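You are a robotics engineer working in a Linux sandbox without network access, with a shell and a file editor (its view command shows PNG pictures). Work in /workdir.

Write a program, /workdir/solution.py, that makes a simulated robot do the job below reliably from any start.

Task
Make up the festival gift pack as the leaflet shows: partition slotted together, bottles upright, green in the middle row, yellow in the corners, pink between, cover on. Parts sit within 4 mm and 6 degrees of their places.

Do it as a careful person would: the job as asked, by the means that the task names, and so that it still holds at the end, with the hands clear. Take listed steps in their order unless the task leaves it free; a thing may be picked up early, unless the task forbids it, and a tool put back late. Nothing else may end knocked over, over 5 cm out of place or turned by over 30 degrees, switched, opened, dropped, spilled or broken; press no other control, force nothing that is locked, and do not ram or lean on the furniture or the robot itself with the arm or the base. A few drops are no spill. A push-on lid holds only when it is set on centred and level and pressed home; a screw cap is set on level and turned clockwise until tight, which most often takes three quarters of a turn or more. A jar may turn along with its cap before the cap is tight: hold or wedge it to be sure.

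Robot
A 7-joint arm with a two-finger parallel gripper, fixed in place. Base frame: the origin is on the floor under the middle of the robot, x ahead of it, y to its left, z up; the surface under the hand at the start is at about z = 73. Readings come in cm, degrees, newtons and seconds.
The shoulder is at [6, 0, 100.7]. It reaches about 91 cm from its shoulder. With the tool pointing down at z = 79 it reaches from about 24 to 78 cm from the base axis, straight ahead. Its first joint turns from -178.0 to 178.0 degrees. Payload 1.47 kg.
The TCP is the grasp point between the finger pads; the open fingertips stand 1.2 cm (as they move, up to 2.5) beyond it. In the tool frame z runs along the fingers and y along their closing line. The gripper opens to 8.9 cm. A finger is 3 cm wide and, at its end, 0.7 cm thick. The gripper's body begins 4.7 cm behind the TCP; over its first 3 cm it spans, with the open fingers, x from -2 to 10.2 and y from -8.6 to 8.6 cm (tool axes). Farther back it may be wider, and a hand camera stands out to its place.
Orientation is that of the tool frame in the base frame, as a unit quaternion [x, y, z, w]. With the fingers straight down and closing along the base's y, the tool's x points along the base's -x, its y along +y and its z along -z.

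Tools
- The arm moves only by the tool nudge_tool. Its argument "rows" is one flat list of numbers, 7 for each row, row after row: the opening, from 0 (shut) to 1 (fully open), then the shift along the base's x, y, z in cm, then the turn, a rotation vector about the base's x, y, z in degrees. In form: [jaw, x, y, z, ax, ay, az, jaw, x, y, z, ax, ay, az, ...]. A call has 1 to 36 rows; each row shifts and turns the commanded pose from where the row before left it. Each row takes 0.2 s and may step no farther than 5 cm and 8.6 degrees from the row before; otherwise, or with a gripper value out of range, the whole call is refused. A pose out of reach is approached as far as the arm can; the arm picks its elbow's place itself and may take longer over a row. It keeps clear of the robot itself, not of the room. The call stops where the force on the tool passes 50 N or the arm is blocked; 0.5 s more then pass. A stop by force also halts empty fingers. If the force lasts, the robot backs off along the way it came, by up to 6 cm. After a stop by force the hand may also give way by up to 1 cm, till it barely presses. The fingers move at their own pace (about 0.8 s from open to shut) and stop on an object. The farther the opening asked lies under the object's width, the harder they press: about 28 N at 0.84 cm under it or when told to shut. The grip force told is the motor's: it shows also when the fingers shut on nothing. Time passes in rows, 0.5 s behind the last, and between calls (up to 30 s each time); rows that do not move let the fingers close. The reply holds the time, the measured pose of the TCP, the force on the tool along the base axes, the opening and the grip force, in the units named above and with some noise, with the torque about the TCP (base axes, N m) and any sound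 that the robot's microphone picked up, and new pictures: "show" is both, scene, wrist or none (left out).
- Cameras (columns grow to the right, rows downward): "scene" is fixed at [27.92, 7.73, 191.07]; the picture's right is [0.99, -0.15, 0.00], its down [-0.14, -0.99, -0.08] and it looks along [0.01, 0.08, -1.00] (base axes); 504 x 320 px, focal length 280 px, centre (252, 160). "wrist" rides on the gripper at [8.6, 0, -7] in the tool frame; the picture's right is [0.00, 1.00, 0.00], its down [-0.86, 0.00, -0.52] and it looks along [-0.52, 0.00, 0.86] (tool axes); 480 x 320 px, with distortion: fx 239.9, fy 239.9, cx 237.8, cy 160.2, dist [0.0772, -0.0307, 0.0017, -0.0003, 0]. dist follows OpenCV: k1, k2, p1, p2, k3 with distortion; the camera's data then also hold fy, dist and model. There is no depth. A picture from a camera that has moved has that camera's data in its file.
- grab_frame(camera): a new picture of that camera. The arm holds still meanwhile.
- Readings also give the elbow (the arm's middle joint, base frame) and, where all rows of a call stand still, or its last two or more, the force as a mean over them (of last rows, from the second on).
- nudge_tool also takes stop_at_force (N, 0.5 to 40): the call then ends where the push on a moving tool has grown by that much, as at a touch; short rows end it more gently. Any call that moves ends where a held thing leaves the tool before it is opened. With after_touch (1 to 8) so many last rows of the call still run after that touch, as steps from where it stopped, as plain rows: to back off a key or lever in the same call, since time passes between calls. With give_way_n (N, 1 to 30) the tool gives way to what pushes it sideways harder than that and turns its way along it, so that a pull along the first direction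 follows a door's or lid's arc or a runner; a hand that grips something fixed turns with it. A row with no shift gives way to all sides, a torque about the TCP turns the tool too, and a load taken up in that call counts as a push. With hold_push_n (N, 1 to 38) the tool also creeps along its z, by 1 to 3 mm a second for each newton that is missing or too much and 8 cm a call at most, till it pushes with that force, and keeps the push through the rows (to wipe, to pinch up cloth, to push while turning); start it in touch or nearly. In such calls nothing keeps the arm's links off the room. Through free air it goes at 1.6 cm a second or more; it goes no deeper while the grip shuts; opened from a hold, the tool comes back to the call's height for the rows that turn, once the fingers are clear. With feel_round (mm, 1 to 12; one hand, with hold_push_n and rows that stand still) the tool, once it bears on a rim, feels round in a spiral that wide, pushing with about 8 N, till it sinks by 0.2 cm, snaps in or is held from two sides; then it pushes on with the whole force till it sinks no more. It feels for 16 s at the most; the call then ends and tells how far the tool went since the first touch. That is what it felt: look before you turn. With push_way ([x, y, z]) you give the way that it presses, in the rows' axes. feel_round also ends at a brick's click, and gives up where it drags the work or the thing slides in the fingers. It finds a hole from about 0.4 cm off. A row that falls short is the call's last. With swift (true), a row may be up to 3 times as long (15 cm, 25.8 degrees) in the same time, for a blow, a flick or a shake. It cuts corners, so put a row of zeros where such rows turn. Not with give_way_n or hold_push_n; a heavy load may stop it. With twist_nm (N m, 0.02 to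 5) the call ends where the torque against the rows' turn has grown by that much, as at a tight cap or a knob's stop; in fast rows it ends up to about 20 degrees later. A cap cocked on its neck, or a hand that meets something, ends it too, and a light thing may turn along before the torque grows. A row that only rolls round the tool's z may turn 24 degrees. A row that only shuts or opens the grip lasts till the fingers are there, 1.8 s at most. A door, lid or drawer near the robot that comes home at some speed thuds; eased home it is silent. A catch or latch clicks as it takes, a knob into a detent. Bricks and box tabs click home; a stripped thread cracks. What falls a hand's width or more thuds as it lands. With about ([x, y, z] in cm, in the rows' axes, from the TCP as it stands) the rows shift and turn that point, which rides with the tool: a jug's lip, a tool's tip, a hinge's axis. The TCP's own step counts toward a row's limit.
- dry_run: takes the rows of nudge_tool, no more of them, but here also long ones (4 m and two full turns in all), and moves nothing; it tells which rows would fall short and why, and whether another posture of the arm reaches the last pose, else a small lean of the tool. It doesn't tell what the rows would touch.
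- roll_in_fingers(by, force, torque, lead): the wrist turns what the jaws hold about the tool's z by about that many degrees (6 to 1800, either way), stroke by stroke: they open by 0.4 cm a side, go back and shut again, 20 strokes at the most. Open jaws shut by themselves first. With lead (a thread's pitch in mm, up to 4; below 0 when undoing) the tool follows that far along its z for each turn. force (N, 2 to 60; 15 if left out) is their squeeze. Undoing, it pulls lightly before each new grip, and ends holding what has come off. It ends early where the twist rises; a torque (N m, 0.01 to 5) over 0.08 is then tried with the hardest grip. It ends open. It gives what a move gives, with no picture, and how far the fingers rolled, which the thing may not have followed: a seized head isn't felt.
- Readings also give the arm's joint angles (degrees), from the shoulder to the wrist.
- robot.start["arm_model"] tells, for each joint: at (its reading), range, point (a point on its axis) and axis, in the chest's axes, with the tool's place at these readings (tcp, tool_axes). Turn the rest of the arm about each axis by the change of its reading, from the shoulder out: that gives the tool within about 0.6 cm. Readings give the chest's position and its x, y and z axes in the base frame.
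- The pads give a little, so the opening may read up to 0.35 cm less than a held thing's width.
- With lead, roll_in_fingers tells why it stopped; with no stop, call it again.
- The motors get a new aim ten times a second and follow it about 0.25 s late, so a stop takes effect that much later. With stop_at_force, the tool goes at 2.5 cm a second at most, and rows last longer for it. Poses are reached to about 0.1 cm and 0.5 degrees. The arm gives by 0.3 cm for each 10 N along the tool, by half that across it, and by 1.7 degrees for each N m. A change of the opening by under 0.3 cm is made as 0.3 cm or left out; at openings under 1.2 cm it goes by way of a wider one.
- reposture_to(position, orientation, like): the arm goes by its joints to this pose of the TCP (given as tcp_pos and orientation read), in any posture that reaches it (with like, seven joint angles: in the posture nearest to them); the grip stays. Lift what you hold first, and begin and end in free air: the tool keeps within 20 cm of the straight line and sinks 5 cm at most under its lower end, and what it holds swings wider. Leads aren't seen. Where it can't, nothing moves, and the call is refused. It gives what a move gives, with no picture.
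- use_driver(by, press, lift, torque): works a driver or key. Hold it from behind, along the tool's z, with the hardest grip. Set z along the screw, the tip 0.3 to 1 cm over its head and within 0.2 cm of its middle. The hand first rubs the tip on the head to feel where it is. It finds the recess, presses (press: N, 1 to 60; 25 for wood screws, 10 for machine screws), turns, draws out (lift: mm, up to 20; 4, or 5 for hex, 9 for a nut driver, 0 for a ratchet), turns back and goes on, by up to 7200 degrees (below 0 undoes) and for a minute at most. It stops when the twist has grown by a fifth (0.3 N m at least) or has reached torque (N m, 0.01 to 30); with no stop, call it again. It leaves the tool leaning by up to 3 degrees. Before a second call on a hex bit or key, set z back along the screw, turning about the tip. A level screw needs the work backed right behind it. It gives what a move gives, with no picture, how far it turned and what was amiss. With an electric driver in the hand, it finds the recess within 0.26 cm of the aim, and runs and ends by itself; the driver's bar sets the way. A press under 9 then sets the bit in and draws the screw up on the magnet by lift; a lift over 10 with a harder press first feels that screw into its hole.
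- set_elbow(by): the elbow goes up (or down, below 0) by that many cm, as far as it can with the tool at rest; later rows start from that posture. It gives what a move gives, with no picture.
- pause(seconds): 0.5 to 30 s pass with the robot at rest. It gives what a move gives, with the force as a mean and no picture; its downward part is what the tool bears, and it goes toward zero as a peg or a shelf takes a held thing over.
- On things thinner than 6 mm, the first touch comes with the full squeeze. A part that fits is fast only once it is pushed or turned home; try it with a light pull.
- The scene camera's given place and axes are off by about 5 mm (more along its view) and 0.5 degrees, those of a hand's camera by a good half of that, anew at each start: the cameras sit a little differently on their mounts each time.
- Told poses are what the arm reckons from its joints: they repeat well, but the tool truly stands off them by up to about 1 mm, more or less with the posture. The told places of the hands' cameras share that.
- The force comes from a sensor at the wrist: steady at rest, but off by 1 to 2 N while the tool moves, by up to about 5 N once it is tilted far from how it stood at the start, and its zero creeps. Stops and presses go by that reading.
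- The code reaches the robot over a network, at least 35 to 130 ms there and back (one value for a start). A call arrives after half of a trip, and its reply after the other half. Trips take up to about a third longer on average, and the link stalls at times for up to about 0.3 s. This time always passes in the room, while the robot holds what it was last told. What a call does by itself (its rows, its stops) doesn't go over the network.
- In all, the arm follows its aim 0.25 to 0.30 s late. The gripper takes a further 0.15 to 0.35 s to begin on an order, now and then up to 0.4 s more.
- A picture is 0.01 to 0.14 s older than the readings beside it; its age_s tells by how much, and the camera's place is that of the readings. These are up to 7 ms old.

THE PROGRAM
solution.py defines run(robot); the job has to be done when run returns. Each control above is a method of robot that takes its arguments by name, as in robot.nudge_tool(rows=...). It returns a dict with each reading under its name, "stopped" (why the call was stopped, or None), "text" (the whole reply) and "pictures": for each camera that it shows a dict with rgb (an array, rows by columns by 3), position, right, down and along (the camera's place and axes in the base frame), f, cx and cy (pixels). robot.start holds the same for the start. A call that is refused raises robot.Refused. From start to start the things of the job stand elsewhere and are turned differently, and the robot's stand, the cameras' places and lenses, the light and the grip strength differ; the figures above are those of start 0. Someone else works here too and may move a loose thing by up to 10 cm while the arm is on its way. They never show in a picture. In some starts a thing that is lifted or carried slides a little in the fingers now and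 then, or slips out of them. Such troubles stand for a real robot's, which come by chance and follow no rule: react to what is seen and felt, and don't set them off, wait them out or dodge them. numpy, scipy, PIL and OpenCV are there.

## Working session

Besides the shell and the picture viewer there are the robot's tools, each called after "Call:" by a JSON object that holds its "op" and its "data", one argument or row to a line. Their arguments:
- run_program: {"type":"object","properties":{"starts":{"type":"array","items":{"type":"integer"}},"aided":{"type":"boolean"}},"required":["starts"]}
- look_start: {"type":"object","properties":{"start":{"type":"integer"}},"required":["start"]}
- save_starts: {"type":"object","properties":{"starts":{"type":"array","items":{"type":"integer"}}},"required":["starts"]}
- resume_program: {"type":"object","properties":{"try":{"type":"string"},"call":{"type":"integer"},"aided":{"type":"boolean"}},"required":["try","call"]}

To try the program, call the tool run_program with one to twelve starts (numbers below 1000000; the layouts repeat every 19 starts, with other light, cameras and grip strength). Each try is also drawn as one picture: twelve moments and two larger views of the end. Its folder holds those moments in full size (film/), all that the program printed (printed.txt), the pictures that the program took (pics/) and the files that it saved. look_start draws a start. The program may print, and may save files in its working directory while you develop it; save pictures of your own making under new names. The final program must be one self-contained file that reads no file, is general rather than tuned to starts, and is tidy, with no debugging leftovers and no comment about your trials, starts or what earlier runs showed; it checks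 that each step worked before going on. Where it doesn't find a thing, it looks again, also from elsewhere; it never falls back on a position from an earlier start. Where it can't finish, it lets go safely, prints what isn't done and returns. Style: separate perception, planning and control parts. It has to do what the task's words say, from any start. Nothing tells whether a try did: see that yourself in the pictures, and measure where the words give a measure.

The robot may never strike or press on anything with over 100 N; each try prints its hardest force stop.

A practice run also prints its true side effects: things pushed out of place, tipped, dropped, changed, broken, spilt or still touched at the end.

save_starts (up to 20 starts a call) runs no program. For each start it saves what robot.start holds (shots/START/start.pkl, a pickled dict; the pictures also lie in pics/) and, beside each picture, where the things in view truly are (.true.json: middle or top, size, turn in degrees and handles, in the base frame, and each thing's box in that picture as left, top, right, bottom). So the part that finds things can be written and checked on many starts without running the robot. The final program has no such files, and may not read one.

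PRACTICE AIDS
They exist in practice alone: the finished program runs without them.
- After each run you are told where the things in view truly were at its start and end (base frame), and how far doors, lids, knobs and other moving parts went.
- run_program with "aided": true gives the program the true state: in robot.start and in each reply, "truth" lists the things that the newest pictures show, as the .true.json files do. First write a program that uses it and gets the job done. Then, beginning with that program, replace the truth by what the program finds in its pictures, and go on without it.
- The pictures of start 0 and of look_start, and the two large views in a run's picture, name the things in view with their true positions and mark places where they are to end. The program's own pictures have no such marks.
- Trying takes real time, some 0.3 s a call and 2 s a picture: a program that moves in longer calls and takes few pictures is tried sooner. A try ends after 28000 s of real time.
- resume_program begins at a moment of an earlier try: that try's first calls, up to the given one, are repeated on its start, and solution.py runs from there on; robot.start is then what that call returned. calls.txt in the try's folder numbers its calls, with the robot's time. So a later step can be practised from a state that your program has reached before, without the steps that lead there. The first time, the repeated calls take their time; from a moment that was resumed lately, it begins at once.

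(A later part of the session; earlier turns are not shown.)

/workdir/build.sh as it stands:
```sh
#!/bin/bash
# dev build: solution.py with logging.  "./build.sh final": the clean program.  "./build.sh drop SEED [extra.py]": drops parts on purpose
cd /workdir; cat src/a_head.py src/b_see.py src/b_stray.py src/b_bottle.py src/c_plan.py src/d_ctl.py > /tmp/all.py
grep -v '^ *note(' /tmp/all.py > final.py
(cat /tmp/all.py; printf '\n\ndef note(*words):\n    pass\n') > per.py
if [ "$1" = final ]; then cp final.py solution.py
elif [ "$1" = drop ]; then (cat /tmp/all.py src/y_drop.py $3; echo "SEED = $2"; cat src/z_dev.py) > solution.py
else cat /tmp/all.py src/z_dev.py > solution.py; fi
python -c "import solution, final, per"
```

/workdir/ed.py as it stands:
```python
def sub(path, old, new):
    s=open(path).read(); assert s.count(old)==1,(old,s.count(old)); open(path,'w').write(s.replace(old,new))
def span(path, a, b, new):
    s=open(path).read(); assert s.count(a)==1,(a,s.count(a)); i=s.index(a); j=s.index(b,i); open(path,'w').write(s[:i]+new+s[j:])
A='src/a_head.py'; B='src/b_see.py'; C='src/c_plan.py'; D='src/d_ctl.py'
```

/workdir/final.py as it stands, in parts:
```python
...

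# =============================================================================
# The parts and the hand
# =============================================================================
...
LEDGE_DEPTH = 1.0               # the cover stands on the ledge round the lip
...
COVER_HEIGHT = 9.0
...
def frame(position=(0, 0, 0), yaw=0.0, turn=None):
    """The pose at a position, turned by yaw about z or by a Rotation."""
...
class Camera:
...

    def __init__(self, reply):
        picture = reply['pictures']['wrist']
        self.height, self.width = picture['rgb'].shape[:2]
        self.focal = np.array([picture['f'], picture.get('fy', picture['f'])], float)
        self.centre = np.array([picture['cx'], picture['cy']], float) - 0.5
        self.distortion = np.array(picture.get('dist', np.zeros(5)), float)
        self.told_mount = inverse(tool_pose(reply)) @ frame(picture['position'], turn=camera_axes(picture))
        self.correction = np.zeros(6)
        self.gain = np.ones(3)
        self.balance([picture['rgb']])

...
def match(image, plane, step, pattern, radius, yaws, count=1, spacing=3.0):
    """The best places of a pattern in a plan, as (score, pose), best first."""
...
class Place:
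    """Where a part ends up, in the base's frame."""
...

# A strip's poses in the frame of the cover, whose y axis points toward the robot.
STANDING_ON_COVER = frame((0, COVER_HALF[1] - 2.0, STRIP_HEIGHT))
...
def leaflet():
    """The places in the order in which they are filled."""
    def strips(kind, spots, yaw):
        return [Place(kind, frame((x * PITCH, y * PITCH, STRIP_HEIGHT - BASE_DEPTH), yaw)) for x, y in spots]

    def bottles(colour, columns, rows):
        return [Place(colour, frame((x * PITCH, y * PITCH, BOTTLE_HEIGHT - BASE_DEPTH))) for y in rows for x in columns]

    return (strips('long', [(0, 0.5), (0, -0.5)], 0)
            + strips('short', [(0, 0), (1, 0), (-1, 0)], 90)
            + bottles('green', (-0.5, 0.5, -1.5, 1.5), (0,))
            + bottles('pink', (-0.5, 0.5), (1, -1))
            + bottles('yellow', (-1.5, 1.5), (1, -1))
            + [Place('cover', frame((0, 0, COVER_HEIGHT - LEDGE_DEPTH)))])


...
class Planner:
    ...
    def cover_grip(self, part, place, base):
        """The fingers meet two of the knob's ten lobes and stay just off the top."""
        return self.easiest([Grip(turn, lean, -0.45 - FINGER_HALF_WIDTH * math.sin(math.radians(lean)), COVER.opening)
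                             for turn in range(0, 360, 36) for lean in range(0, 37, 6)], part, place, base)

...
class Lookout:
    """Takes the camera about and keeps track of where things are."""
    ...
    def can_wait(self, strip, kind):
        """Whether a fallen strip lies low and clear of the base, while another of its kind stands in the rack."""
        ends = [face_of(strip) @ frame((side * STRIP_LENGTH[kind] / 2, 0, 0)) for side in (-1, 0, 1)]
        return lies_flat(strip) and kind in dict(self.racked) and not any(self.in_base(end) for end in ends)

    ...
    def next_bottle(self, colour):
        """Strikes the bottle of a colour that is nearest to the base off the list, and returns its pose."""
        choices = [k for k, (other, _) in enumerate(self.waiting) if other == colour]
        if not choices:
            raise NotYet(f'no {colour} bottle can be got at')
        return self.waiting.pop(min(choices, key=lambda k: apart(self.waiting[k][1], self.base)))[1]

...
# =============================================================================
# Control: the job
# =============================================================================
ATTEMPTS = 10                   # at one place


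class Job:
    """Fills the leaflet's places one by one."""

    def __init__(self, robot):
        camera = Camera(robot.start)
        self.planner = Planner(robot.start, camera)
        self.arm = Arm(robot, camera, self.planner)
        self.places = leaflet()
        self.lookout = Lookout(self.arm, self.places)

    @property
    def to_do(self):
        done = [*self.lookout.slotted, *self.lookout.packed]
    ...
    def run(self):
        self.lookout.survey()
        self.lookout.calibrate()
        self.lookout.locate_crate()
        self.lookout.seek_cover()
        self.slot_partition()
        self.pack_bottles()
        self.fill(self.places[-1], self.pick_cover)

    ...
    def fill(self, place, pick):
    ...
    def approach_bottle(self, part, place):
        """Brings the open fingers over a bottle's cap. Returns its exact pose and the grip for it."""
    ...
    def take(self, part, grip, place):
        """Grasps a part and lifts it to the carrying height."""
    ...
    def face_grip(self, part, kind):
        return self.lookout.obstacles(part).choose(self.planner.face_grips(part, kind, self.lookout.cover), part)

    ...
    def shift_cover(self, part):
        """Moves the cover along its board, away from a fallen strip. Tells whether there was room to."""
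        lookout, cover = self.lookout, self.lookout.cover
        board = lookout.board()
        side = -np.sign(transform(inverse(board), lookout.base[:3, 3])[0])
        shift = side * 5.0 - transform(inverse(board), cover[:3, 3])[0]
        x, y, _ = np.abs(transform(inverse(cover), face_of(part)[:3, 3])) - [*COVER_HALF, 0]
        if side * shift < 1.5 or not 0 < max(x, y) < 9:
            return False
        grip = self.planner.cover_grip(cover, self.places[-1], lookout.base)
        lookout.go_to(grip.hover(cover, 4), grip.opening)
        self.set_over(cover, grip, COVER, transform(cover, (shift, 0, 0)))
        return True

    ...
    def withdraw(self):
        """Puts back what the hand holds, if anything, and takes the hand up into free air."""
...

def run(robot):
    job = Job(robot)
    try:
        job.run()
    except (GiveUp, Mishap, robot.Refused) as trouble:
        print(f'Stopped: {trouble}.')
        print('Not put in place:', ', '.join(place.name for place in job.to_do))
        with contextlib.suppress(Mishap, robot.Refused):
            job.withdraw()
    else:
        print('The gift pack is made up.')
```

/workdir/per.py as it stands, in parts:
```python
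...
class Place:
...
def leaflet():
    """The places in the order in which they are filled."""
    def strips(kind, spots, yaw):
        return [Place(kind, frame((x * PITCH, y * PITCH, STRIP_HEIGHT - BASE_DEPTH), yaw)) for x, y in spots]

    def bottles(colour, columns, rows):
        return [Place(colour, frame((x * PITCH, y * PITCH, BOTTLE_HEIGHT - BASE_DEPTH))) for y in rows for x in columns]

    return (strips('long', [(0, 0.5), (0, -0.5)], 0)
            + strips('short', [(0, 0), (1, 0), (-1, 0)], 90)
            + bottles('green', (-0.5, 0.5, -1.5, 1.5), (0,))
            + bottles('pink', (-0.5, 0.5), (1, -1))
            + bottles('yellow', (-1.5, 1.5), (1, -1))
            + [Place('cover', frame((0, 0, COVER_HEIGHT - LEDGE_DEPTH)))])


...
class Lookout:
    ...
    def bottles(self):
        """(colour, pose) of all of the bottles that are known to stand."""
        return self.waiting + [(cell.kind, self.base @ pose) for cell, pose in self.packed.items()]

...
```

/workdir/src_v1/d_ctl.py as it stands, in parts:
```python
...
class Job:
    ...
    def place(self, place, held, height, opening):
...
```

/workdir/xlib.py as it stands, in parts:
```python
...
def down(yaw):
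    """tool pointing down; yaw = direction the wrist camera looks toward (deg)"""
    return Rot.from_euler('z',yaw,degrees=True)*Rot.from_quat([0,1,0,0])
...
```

```bash
cd /workdir; cat > e_tmp.py <<'E'
import re
from ed import *
s=open(D).read()
i=s.index("# =============================================================================\n# Control: the job"); j=s.index("def run(robot):")
head,job,tail=s[:i],s[i:j],s[j:]
body=job[job.index("    def __init__"):]
body=re.sub(r"    # ---- .*\n","",body)
parts=re.split(r"(?m)^(?=    (?:@|def ))",body)
M={}; pend=''
for p in parts:
    if not p.strip(): continue
    if p.lstrip().startswith('@'): pend=p; continue
    M[re.match(r"    def (\w+)",p).group(1)]=pend+p.rstrip('\n')+'\n'; pend=''
H='take grasp put look_past_load set_down set_over withdraw'.split()
RS='recover_strip face_grip rest_for pinch_edges lay_on_cover regrip set_on_cover tip_onto_cover push_endwise shift_cover slide'.split()
RB='recover_bottle lift_bottle'.split()
J1='__init__ to_do run slot_partition pack_bottles fill tidy attempt'.split()
J2='pick_strip pick_fallen_strip pick_bottle approach_bottle centre_bottle pick_cover'.split()
assert sorted(H+RS+RB+J1+J2)==sorted(M),set(M)-set(H+RS+RB+J1+J2)
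def text(names,own):
    t='\n'.join(M[n] for n in names)
    for owner,group in (('handler',H),('rescuer',RS+RB)):
        if owner!=own:
            for n in group: t=re.sub(rf"self\.{n}\(",f"self.{owner}.{n}(",t)
    return t
bar="# "+"="*77+"\n"
def sect(t): return bar+f"# {t}\n"+bar
def rule(t): return f"    # ---- {t} ".ljust(80,'-')+"\n"
new=sect("Control: handling the parts")+'''class Handler:
    """Takes parts up and sets them down."""

    def __init__(self, lookout):
        self.lookout, self.arm, self.planner = lookout, lookout.arm, lookout.planner

'''+text(H,'handler')+"\n\n"+sect("Control: getting back what has fallen")+'''class Rescuer:
    """Brings a fallen strip or bottle into a pose in which it can be packed. The cover serves as a bench."""

    def __init__(self, handler):
        self.handler, self.lookout, self.arm, self.planner = handler, handler.lookout, handler.arm, handler.planner

'''+rule('strips')+text(RS,'rescuer')+"\n"+rule('bottles')+text(RB,'rescuer')+"\n\n"+sect("Control: the job")+'''ATTEMPTS = 10                   # at one place


class Job:
    """Fills the leaflet's places one by one."""

'''+text(J1,'job')+"\n"+rule('picking')+text(J2,'job')+"\n\n"
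open(D,'w').write(head+new+tail)
sub(D,"""        self.lookout = Lookout(self.arm, self.places)
""","""        self.lookout = Lookout(self.arm, self.places)
        self.handler = Handler(self.lookout)
        self.rescuer = Rescuer(self.handler)
""")
sub(D,"job.withdraw()","job.handler.withdraw()")
sub(D,"self.planner.cover_grip(cover, self.places[-1], lookout.base)","self.planner.cover_grip(cover, COVER_PLACE, lookout.base)")
sub(D,"self.fill(self.places[-1], self.pick_cover)","self.fill(COVER_PLACE, self.pick_cover)")
sub(C,"""            + [Place('cover', frame((0, 0, COVER_HEIGHT - LEDGE_DEPTH)))])
""","""            + [COVER_PLACE])
""")
sub(C,"""# A strip's poses in the frame of the cover""","""COVER_PLACE = Place('cover', frame((0, 0, COVER_HEIGHT - LEDGE_DEPTH)))

# A strip's poses in the frame of the cover""")
E
python e_tmp.py && ./build.sh && awk 'length>120 {print FILENAME": "FNR": "$0}' final.py; python unused.py; sed -n '/^# Control: handling/,$p' final.py
```

```text
final.py: 2450:         if part is None or patient and lookout.can_wait(part, place.kind) and not self.rescuer.face_grip(part, place.kind):
final.py: 2464:         self.handler.take(*self.approach_bottle(lookout.next_bottle(place.kind) if part is None else part, place), place)
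unused arg edges eye
unused arg edges eye
# Control: handling the parts
# =============================================================================
class Handler:
    """Takes parts up and sets them down."""

    def __init__(self, lookout):
        self.lookout, self.arm, self.planner = lookout, lookout.arm, lookout.planner

    def take(self, part, grip, place):
        """Grasps a part and lifts it to the carrying height."""
        way = self.planner.way_out(grip, part, place, self.lookout.base)
        self.grasp(part, grip, place.handling, way)
        legs = zip(way, way[1:], (1.2, 2.0, 2.0))
        self.arm.follow([pose for start, end, pace in legs for pose in straight(start, end, pace)])
        if self.arm.gap > 1.1 * place.handling.width + 0.2:
            raise Mishap('the part does not sit right in the fingers')

    def grasp(self, part, grip, handling, way):
        """Shuts the fingers on a part from just above it."""
        arm = self.arm
        if not all(arm.creep(pose) for pose in grip.way_in(part)):
            raise Mishap('the fingers met something on their way down')
        arm.follow([arm.aim], 0.0, rest=5)
        if arm.gap < handling.width / 2:
            arm.follow([arm.aim], grip.opening, rest=3)
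            raise Mishap('the fingers did not get hold of the part')
        arm.load = Load(handling, grip.held(part, arm.pose), way)
        if handling is STRIP:
            self.lookout.racked = self.lookout.neighbours(part)

    def put(self, place):
        """Sets the load into its place; where it jams, the base is measured anew and the aim varied."""
        arm, lookout = self.arm, self.lookout
        turn, _ = self.planner.way_round(place, lookout.base, arm.load.held)

        def seat(x=0.0, y=0.0):
            return lookout.base @ place.pose @ frame((x, y, 0), turn) @ inverse(arm.load.held)

        for offset in ((0, 0), (0, 0), (0.13, 0), (-0.13, 0), (0, 0.15), (0, -0.15)):
            stations = self.planner.stations_over_base(raised(seat(), place.drop), lookout.base)
            if not any(lookout.update_base([self.look_past_load(station)]) for station in stations):
                raise Mishap('the base is no longer where it was')
            over = raised(seat(*offset), place.drop)
            arm.swing(over, 2.0, rest=2)
            if arm.touches(raised(seat(*offset), place.handling.entry + 1.6), 5.0, 0.5):
                raise Mishap('something is in the way over the pack')
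            if arm.lower_into(seat(*offset), place.handling.slide):
                arm.let_go()
                return
            arm.rise(over[2, 3])
        raise Jam('the part does not go into its place')

    def look_past_load(self, station):
        """The view from a station. If the cover is held, the view also tells how it now sits in the fingers."""
        view, load = self.arm.view_from(station), self.arm.load
        if load.handling is COVER:
            found = fit([view], CoverShape, view.tool @ load.held, (0.3, 0.3, 1, 1, 1, 3))
            if found.holds():
                load.held = inverse(view.tool) @ found.pose
        return view

    def set_down(self, part):
        arm = self.arm
        seat = part @ inverse(arm.load.held)
        arm.swing(self.planner.within_reach(raised(seat, 5)), 2.0, rest=2)
        if not arm.touches(raised(seat, 1.5), 4.0) and not arm.touches(raised(seat, -1.2), 4.0, 0.25):
            if arm.load.handling is not FLAT_STRIP:     # which tips in the fingers rather than push back
                raise Mishap('there is nothing to set the part on')
        arm.let_go()
        return part

    def set_over(self, part, grip, handling, position):
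        """Lifts a part a little and sets it down again at a position close by."""
        arm, start = self.arm, grip.pose(part)
        self.grasp(part, grip, handling, [start] + [raised(start, 0.8)] * 3)
        seat = shifted(start, position - transform(arm.pose, arm.load.held[:3, 3]))
        arm.follow(straight(arm.aim, raised(start, 0.8), 0.4) + straight(raised(start, 0.8), raised(seat, 0.8), 0.2))
        if not arm.lower_into(seat, handling.slide):
            raise Mishap('the part does not settle')
        arm.let_go()

    def withdraw(self):
        """Puts back what the hand holds, if anything, and takes the hand up into free air."""
        arm = self.arm
        try:
            if arm.load:
                start, lifted, clear, inner = arm.load.way
                arm.rise(inner[2, 3])
                arm.swing(inner, 2.0)
                arm.follow(straight(inner, clear, 2.0) + straight(clear, lifted, 2.0))
                arm.touches(raised(start, -0.3), 4.0)
        except Mishap as mishap:
            print(f'While putting a part back: {mishap}')
            if arm.load:
                arm.touches(raised(arm.aim, self.lookout.table + 3 - arm.aim[2, 3]), 4.0)
        if arm.load:
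            arm.let_go()
        for _ in range(3):
            with contextlib.suppress(Mishap):
                arm.rise(self.lookout.table + TRAVEL_HEIGHT)


# =============================================================================
# Control: getting back what has fallen
# =============================================================================
class Rescuer:
    """Brings a fallen strip or bottle into a pose in which it can be packed. The cover serves as a bench."""

    def __init__(self, handler):
        self.handler, self.lookout, self.arm, self.planner = handler, handler.lookout, handler.arm, handler.planner

    # ---- strips --------------------------------------------------------------
    def recover_strip(self, part, place):
        """Takes up a strip that doesn't stand free in the rack, or else moves it to where another attempt can."""
        lookout, grip = self.lookout, self.face_grip(part, place.kind)
        if grip is None and lies_flat(part) and self.pinch_edges(part, place.kind):
            part = self.lay_on_cover(part)
            grip = self.face_grip(part, place.kind)
        if grip is None:
            if (self.tip_onto_cover(part, place) or self.push_endwise(part, place.kind)
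                    or self.shift_cover(part) or self.slide(part, place.kind)):
                raise Mishap('the fingers could not take the fallen strip as it lay')
            raise GiveUp('a strip has fallen where the fingers cannot get round it')
        lookout.go_to(grip.hover(part, 10), grip.opening)
        self.handler.take(part, grip, place)
        self.regrip(place, grip.turn)

    def face_grip(self, part, kind):
        return self.lookout.obstacles(part).choose(self.planner.face_grips(part, kind, self.lookout.cover), part)

    def rest_for(self, part):
        """Where the face of a lying strip is laid for the fingers to get round it."""
        return face_of(self.lookout.cover @ jutting_from_cover(part))

    def pinch_edges(self, part, kind):
        """Takes up a lying strip by its edges. Tells whether it could."""
        arm, lookout, face = self.arm, self.lookout, face_of(part)
        grip = lookout.obstacles_over_bed(part).choose(self.planner.edge_grips(face, kind, self.rest_for(part)), face)
        if grip is None:
            return False
        lookout.go_to(grip.hover(face, 10), grip.opening)
        if not arm.creep(grip.hover(face, 0.9)):
            return False
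        bearing = {}
        if arm.touches(grip.hover(face, -1.2), 3.0, 0.15):      # the fingertips have to stay on the table as they close
            bearing = {'hold_push_n': 4.0}
            arm.follow([arm.aim], rest=8, **bearing)
        arm.follow([arm.aim], grip.opening - 1.8, rest=5, **bearing)
        start = arm.aim
        if arm.gap < arm.opening + 0.3:
            arm.follow([raised(start, 1.0)], grip.opening, rest=3)
            return False
        clear = self.planner.within_reach(at_least(start, lookout.table + CARRY_HEIGHT + 4))
        arm.load = Load(FLAT_STRIP, grip.held(face, arm.pose), [start, clear, clear, clear])
        arm.follow(straight(start, raised(start, 1.5), 0.4))
        arm.opening = 0.0
        arm.rise(clear[2, 3])
        return True

    def lay_on_cover(self, part):
        """Lays the pinched strip where the fingers can get round it, and returns its new pose."""
        rest = jutting_from_cover(part)
        return self.set_on_cover([face_of(rest)]) @ inverse(face_of(rest)) @ rest

    def regrip(self, place, turn):
        """Stands the held strip on the cover, between the open fingers, and takes it anew by its middle."""
        part = self.set_on_cover([STANDING_ON_COVER, STANDING_ON_COVER @ frame(yaw=180)])
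        self.handler.take(part, self.planner.strip_grip(part, place, self.lookout.base, [turn]), place)

    def set_on_cover(self, poses):
        """Sets the load down at the handiest of some poses on the cover, and returns where it now is."""
        return self.handler.set_down(self.planner.spot_on_cover(self.lookout.cover, poses, self.arm.load.held))

    def tip_onto_cover(self, part, place):
        """Takes a strip that is upside down and lets it tip over on the cover. Tells whether it could."""
        grip = self.face_grip(upended(part), place.kind)
        if grip is None or lies_flat(part) and self.lookout.bears(part):
            return False
        self.lookout.go_to(grip.hover(upended(part), 10), grip.opening)
        self.handler.take(upended(part), grip, place)
        self.set_on_cover([LEANING_ON_COVER, LEANING_ON_COVER @ frame(yaw=180)])
        self.arm.glide(self.arm.aim @ frame((0, 0, -4)), 0.5, opening=3.0)
        return True

    def push_endwise(self, part, kind):
        """Pushes a leaning strip along till its far end stands free. Tells whether it could."""
        top = part if abs(roll_of(part)) < 90 else upended(part)
        for length in (3.5, -3.5, 5.5, -5.5) if abs(roll_of(top)) < 70 else ():
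            push = self.lookout.obstacles(part).choose(self.planner.pushing_grips(top, kind, length), top)
            if push and self.face_grip(shifted(top, length * unit(yaw_along(top))), kind):
                self.lookout.go_to(push.hover(top, 10), push.opening)
                if self.arm.creep(push.way_in(top)[0]):
                    self.arm.touches(push.pose(top), 4.0)
                    self.arm.glide(shifted(self.arm.aim, -0.3 * length * unit(yaw_along(top))), 0.5)
                    return True
        return False

    def shift_cover(self, part):
        """Moves the cover along its board, away from a fallen strip. Tells whether there was room to."""
        lookout, cover = self.lookout, self.lookout.cover
        board = lookout.board()
        side = -np.sign(transform(inverse(board), lookout.base[:3, 3])[0])
        shift = side * 5.0 - transform(inverse(board), cover[:3, 3])[0]
        x, y, _ = np.abs(transform(inverse(cover), face_of(part)[:3, 3])) - [*COVER_HALF, 0]
        if side * shift < 1.5 or not 0 < max(x, y) < 9:
            return False
        grip = self.planner.cover_grip(cover, COVER_PLACE, lookout.base)
        lookout.go_to(grip.hover(cover, 4), grip.opening)
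        self.handler.set_over(cover, grip, COVER, transform(cover, (shift, 0, 0)))
        return True

    def slide(self, part, kind):
        """Draws a lying strip along under the shut fingertips. Tells whether there was room to."""
        arm, lookout, planner = self.arm, self.lookout, self.planner
        face, obstacles = levelled(face_of(part)), lookout.obstacles_over_bed(part)
        if not lies_flat(part):
            return False
        shift = planner.freeing_shift(face, kind, obstacles, lookout.bed(part), self.rest_for(part))
        if shift is None:
            return False
        grip = obstacles.choose(planner.touching_grips(face, kind, shift), face)
        if grip is None:
            return False
        lookout.go_to(grip.hover(face, 5), grip.opening)
        if arm.touches(grip.hover(face, -1.5), 3.0, 0.25):
            arm.follow([arm.aim] * 3 + straight(arm.aim, shifted(arm.aim, shift), 0.25), hold_push_n=4.0)
        return True

    # ---- bottles -------------------------------------------------------------
    def recover_bottle(self, colour):
        """Gets a missing bottle to stand, and returns its pose; None if it isn't found or can't be got at yet."""
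        arm, lookout, planner = self.arm, self.lookout, self.planner
        lookout.seek_cover()
        part = lookout.seek_stray_bottle(colour)
        if part is None or part[2, 2] > 0.99:
            return None if part is None else frame(part[:3, 3])
        obstacles = lookout.obstacles(part, floor=0.0)
        if grip := obstacles.choose(planner.righting_grips(part), part):
            self.lift_bottle(part, grip, (lookout.cover @ STANDING_ON_COVER)[:3, 3])
            part = self.set_on_cover([frame((0, COVER_HALF[1] - 3.2, BOTTLE_HEIGHT), yaw) for yaw in range(0, 360, 10)])
            arm.glide(arm.aim @ frame((0, 0, -5)), 1.0)
            arm.rise(part[2, 3] + 11)
            return part
        crate = lookout.point(lookout.crate, BOARD)
        if grip := obstacles.choose(planner.side_grips(part, range(-114, 115, 12)), part):
            spot = planner.spot_on_crate(crate, lookout.obstacles(frame(crate), floor=-9), grip)
            if spot is not None:
                self.lift_bottle(part, grip, crate)
                self.handler.set_down(spot)
                raise Mishap('the fallen bottle had to be laid on the crate first')
        lookout.fallen[colour] = part
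        return None

    def lift_bottle(self, part, grip, goal):
        """Takes up a fallen bottle and carries it, leaning as it was, till it is over a position."""
        arm, start = self.arm, grip.pose(part)
        height = self.lookout.table + CARRY_HEIGHT + BOTTLE_HEIGHT + 2 - grip.depth
        clear = self.planner.within_reach(at_least(raised(start, 6), height))
        handling = FALLEN_BOTTLE if grip.depth > CAP_HEIGHT else replace(BOTTLE, opening=grip.opening)
        self.lookout.go_to(grip.hover(part, 10), grip.opening)
        self.handler.grasp(part, grip, handling, [start, raised(start, 6), clear, clear])
        arm.rise(clear[2, 3])
        turn = self.planner.homeward(goal) - yaw_of(start)
        over = frame((*goal[:2], clear[2, 3]), turn) @ frame(turn=rotation_of(start))
        arm.swing(self.planner.within_reach(over), 2.0)


# =============================================================================
# Control: the job
# =============================================================================
ATTEMPTS = 10                   # at one place


class Job:
    """Fills the leaflet's places one by one."""

    def __init__(self, robot):
        camera = Camera(robot.start)
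        self.planner = Planner(robot.start, camera)
        self.arm = Arm(robot, camera, self.planner)
        self.places = leaflet()
        self.lookout = Lookout(self.arm, self.places)
        self.handler = Handler(self.lookout)
        self.rescuer = Rescuer(self.handler)

    @property
    def to_do(self):
        done = [*self.lookout.slotted, *self.lookout.packed]
        return [place for place in self.places if place not in done]

    def run(self):
        self.lookout.survey()
        self.lookout.calibrate()
        self.lookout.locate_crate()
        self.lookout.seek_cover()
        self.slot_partition()
        self.pack_bottles()
        self.fill(COVER_PLACE, self.pick_cover)

    def slot_partition(self):
        """Puts the strips in, also any that has come out again. After a failure it first looks for a fallen one."""
        failures = 0
        for _ in range(8 * STRIP_COUNT):
            place = self.to_do[0]
            if place.handling is not STRIP:
                return
            if failures == ATTEMPTS:
                break
            with self.attempt(place):
                if not (failures and self.pick_fallen_strip(place, patient=failures == 1)):
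                    self.pick_strip(place)
                self.handler.put(place)
            failures = 0 if self.lookout.inspect(place) else failures + 1
            if not failures:
                self.lookout.slotted.append(place)
        raise GiveUp('the partition could not be slotted together')

    def pack_bottles(self):
        """Fills the cells, and goes over them again till all of the bottles are seen in their places."""
        for _ in range(3):
            for cell in self.lookout.cells:
                if cell in self.to_do:
                    with contextlib.suppress(NotYet):
                        self.fill(cell, self.pick_bottle)
                    self.tidy()
            self.lookout.review_pack()
            self.tidy()
            if self.to_do[0].handling is COVER:
                return
        raise GiveUp('not all of the bottles could be packed')

    def fill(self, place, pick):
        for _ in range(ATTEMPTS):
            with self.attempt(place):
                pick(place)
                self.handler.put(place)
            if self.lookout.inspect(place):
                return
        raise GiveUp(f'the {place.name} could not be put in its place')

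    def tidy(self):
        """Centres the bottles that have shifted in their cells."""
        for _ in range(2):
            for cell in self.lookout.off_centre():
                with self.attempt(cell):
                    self.centre_bottle(cell)
                self.lookout.inspect(cell)

    @contextlib.contextmanager
    def attempt(self, place):
        try:
            yield
        except Mishap as mishap:
            print(f'{place.name}: {mishap}')
            self.handler.withdraw()
            if isinstance(mishap, Jam) and place.handling is STRIP:
                self.lookout.review_partition()

    # ---- picking -------------------------------------------------------------
    def pick_strip(self, place):
        lookout, part = self.lookout, None
        for part in lookout.standing_strips(place.kind):
            if grip := lookout.obstacles(part).choose(self.planner.rack_grips(part, place, lookout.base), part):
                break
        else:
            if part is None:
                raise Mishap(f'no {place.name} stands in the rack')
            return self.rescuer.recover_strip(part, place)
        view = self.arm.view_from(grip.hover(part, 5.6), grip.opening)
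        found = fit([view], StripShape(place.kind), part, (0, 0.3, 0, 0, 0, 0), (0.3, 0.15))
        if not found.holds(0.5):
            raise Mishap('the strip is no longer where it was')
        self.handler.take(found.pose, grip, place)

    def pick_fallen_strip(self, place, patient):
        """Takes up a strip of the place's kind that has fallen. Tells whether it did.

        If patient, it leaves one that is hard to get at till its like are out of the rack, and out of the way.
        """
        lookout = self.lookout
        lookout.seek_cover()
        part = lookout.seek_fallen_strip(place.kind, sum(other.kind == place.kind for other in self.to_do))
        if part is None or patient and lookout.can_wait(part, place.kind) and not self.rescuer.face_grip(part, place.kind):
            return False
        self.rescuer.recover_strip(part, place)
        return True

    def pick_bottle(self, place):
        lookout, part = self.lookout, None
        lookout.fallen.pop(place.kind, None)
        if lookout.lacks(place.kind):
            lookout.count_bottles()
        if lookout.lacks(place.kind):
            part = self.rescuer.recover_bottle(place.kind)
        if lookout.is_blocked(place):
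            raise NotYet('a fallen bottle lies over the cell')
        self.handler.take(*self.approach_bottle(lookout.next_bottle(place.kind) if part is None else part, place), place)

    def approach_bottle(self, part, place):
        """Brings the open fingers over a bottle's cap. Returns its exact pose and the grip for it."""
        grip = self.planner.bottle_grip(part, place, self.lookout.base)
        stations = [shifted(grip.pose(part), 5 * unit(yaw_of(grip.pose(part))) + [0, 0, 11]), grip.hover(part, 3.55)]
        views = list(self.lookout.visit(stations, BOTTLE.opening))
        found = fit_cap(views, part)
        if not found.holds() or place.kind not in [colour_at(view, found.pose) for view in views]:
            raise Mishap('the bottle is no longer where it was')
        return found.pose, grip

    def centre_bottle(self, cell):
        part, grip = self.approach_bottle(self.lookout.base @ self.lookout.packed[cell], cell)
        self.handler.set_over(part, grip, BOTTLE, (self.lookout.base @ cell.pose)[:3, 3])

    def pick_cover(self, place):
        if not self.lookout.seek_cover():
            raise GiveUp('the cover could not be found again')
        part = self.lookout.cover
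        grip = self.planner.cover_grip(part, place, self.lookout.base)
        view = self.arm.view_from(raised(grip.pose(part), 4.5), COVER.opening)
        found = fit([view], CoverShape, part, (0.3, 0.3, 0.3, 0, 0, 1))
        if not found.holds():
            raise Mishap('the cover is no longer where it was')
        self.handler.take(found.pose, grip, place)


def run(robot):
    job = Job(robot)
    try:
        job.run()
    except (GiveUp, Mishap, robot.Refused) as trouble:
        print(f'Stopped: {trouble}.')
        print('Not put in place:', ', '.join(place.name for place in job.to_do))
        with contextlib.suppress(Mishap, robot.Refused):
            job.handler.withdraw()
    else:
        print('The gift pack is made up.')
```

```bash
cd /workdir; cat > e_tmp.py <<'E'
from ed import *
sub(D,"""        if part is None or patient and lookout.can_wait(part, place.kind) and not self.rescuer.face_grip(part, place.kind):
            return False
""","""        if part is None:
            return False
        if patient and lookout.can_wait(part, place.kind) and not self.rescuer.face_grip(part, place.kind):
            return False
""")
sub(D,"""        self.handler.take(*self.approach_bottle(lookout.next_bottle(place.kind) if part is None else part, place), place)
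""","""        if part is None:
            part = lookout.next_bottle(place.kind)
        self.handler.take(*self.approach_bottle(part, place), place)
""")
E
python e_tmp.py && ./build.sh && awk 'length>120 {print FILENAME": "FNR": "$0}' final.py; time OMP_NUM_THREADS=1 python same.py 049_start61 049_start69 '048_*'
```

```text
runs/049_start61: same as recorded, 398
runs/049_start69: same as recorded, 370
runs/048_start1: recorded 508, new=rec to 258, old=rec to 258, new=old to 264 of 264/264
runs/048_start12: same as recorded, 305
runs/048_start14: same as recorded, 282
runs/048_start16: same as recorded, 469
real	3m38.799s
user	5m41.428s
sys	0m1.304s
```

```bash
cd /workdir; cat > e_tmp.py <<'E'
from ed import *
sub(C,"""            + bottles('pink', (-0.5, 0.5), (1, -1))
            + bottles('yellow', (-1.5, 1.5), (1, -1))
""","""            + bottles('yellow', (-1.5, 1.5), (1, -1))
            + bottles('pink', (-0.5, 0.5), (1, -1))
""")
E
python e_tmp.py && ./build.sh && cp -r src src_v5b
```

```text
(no output)
```

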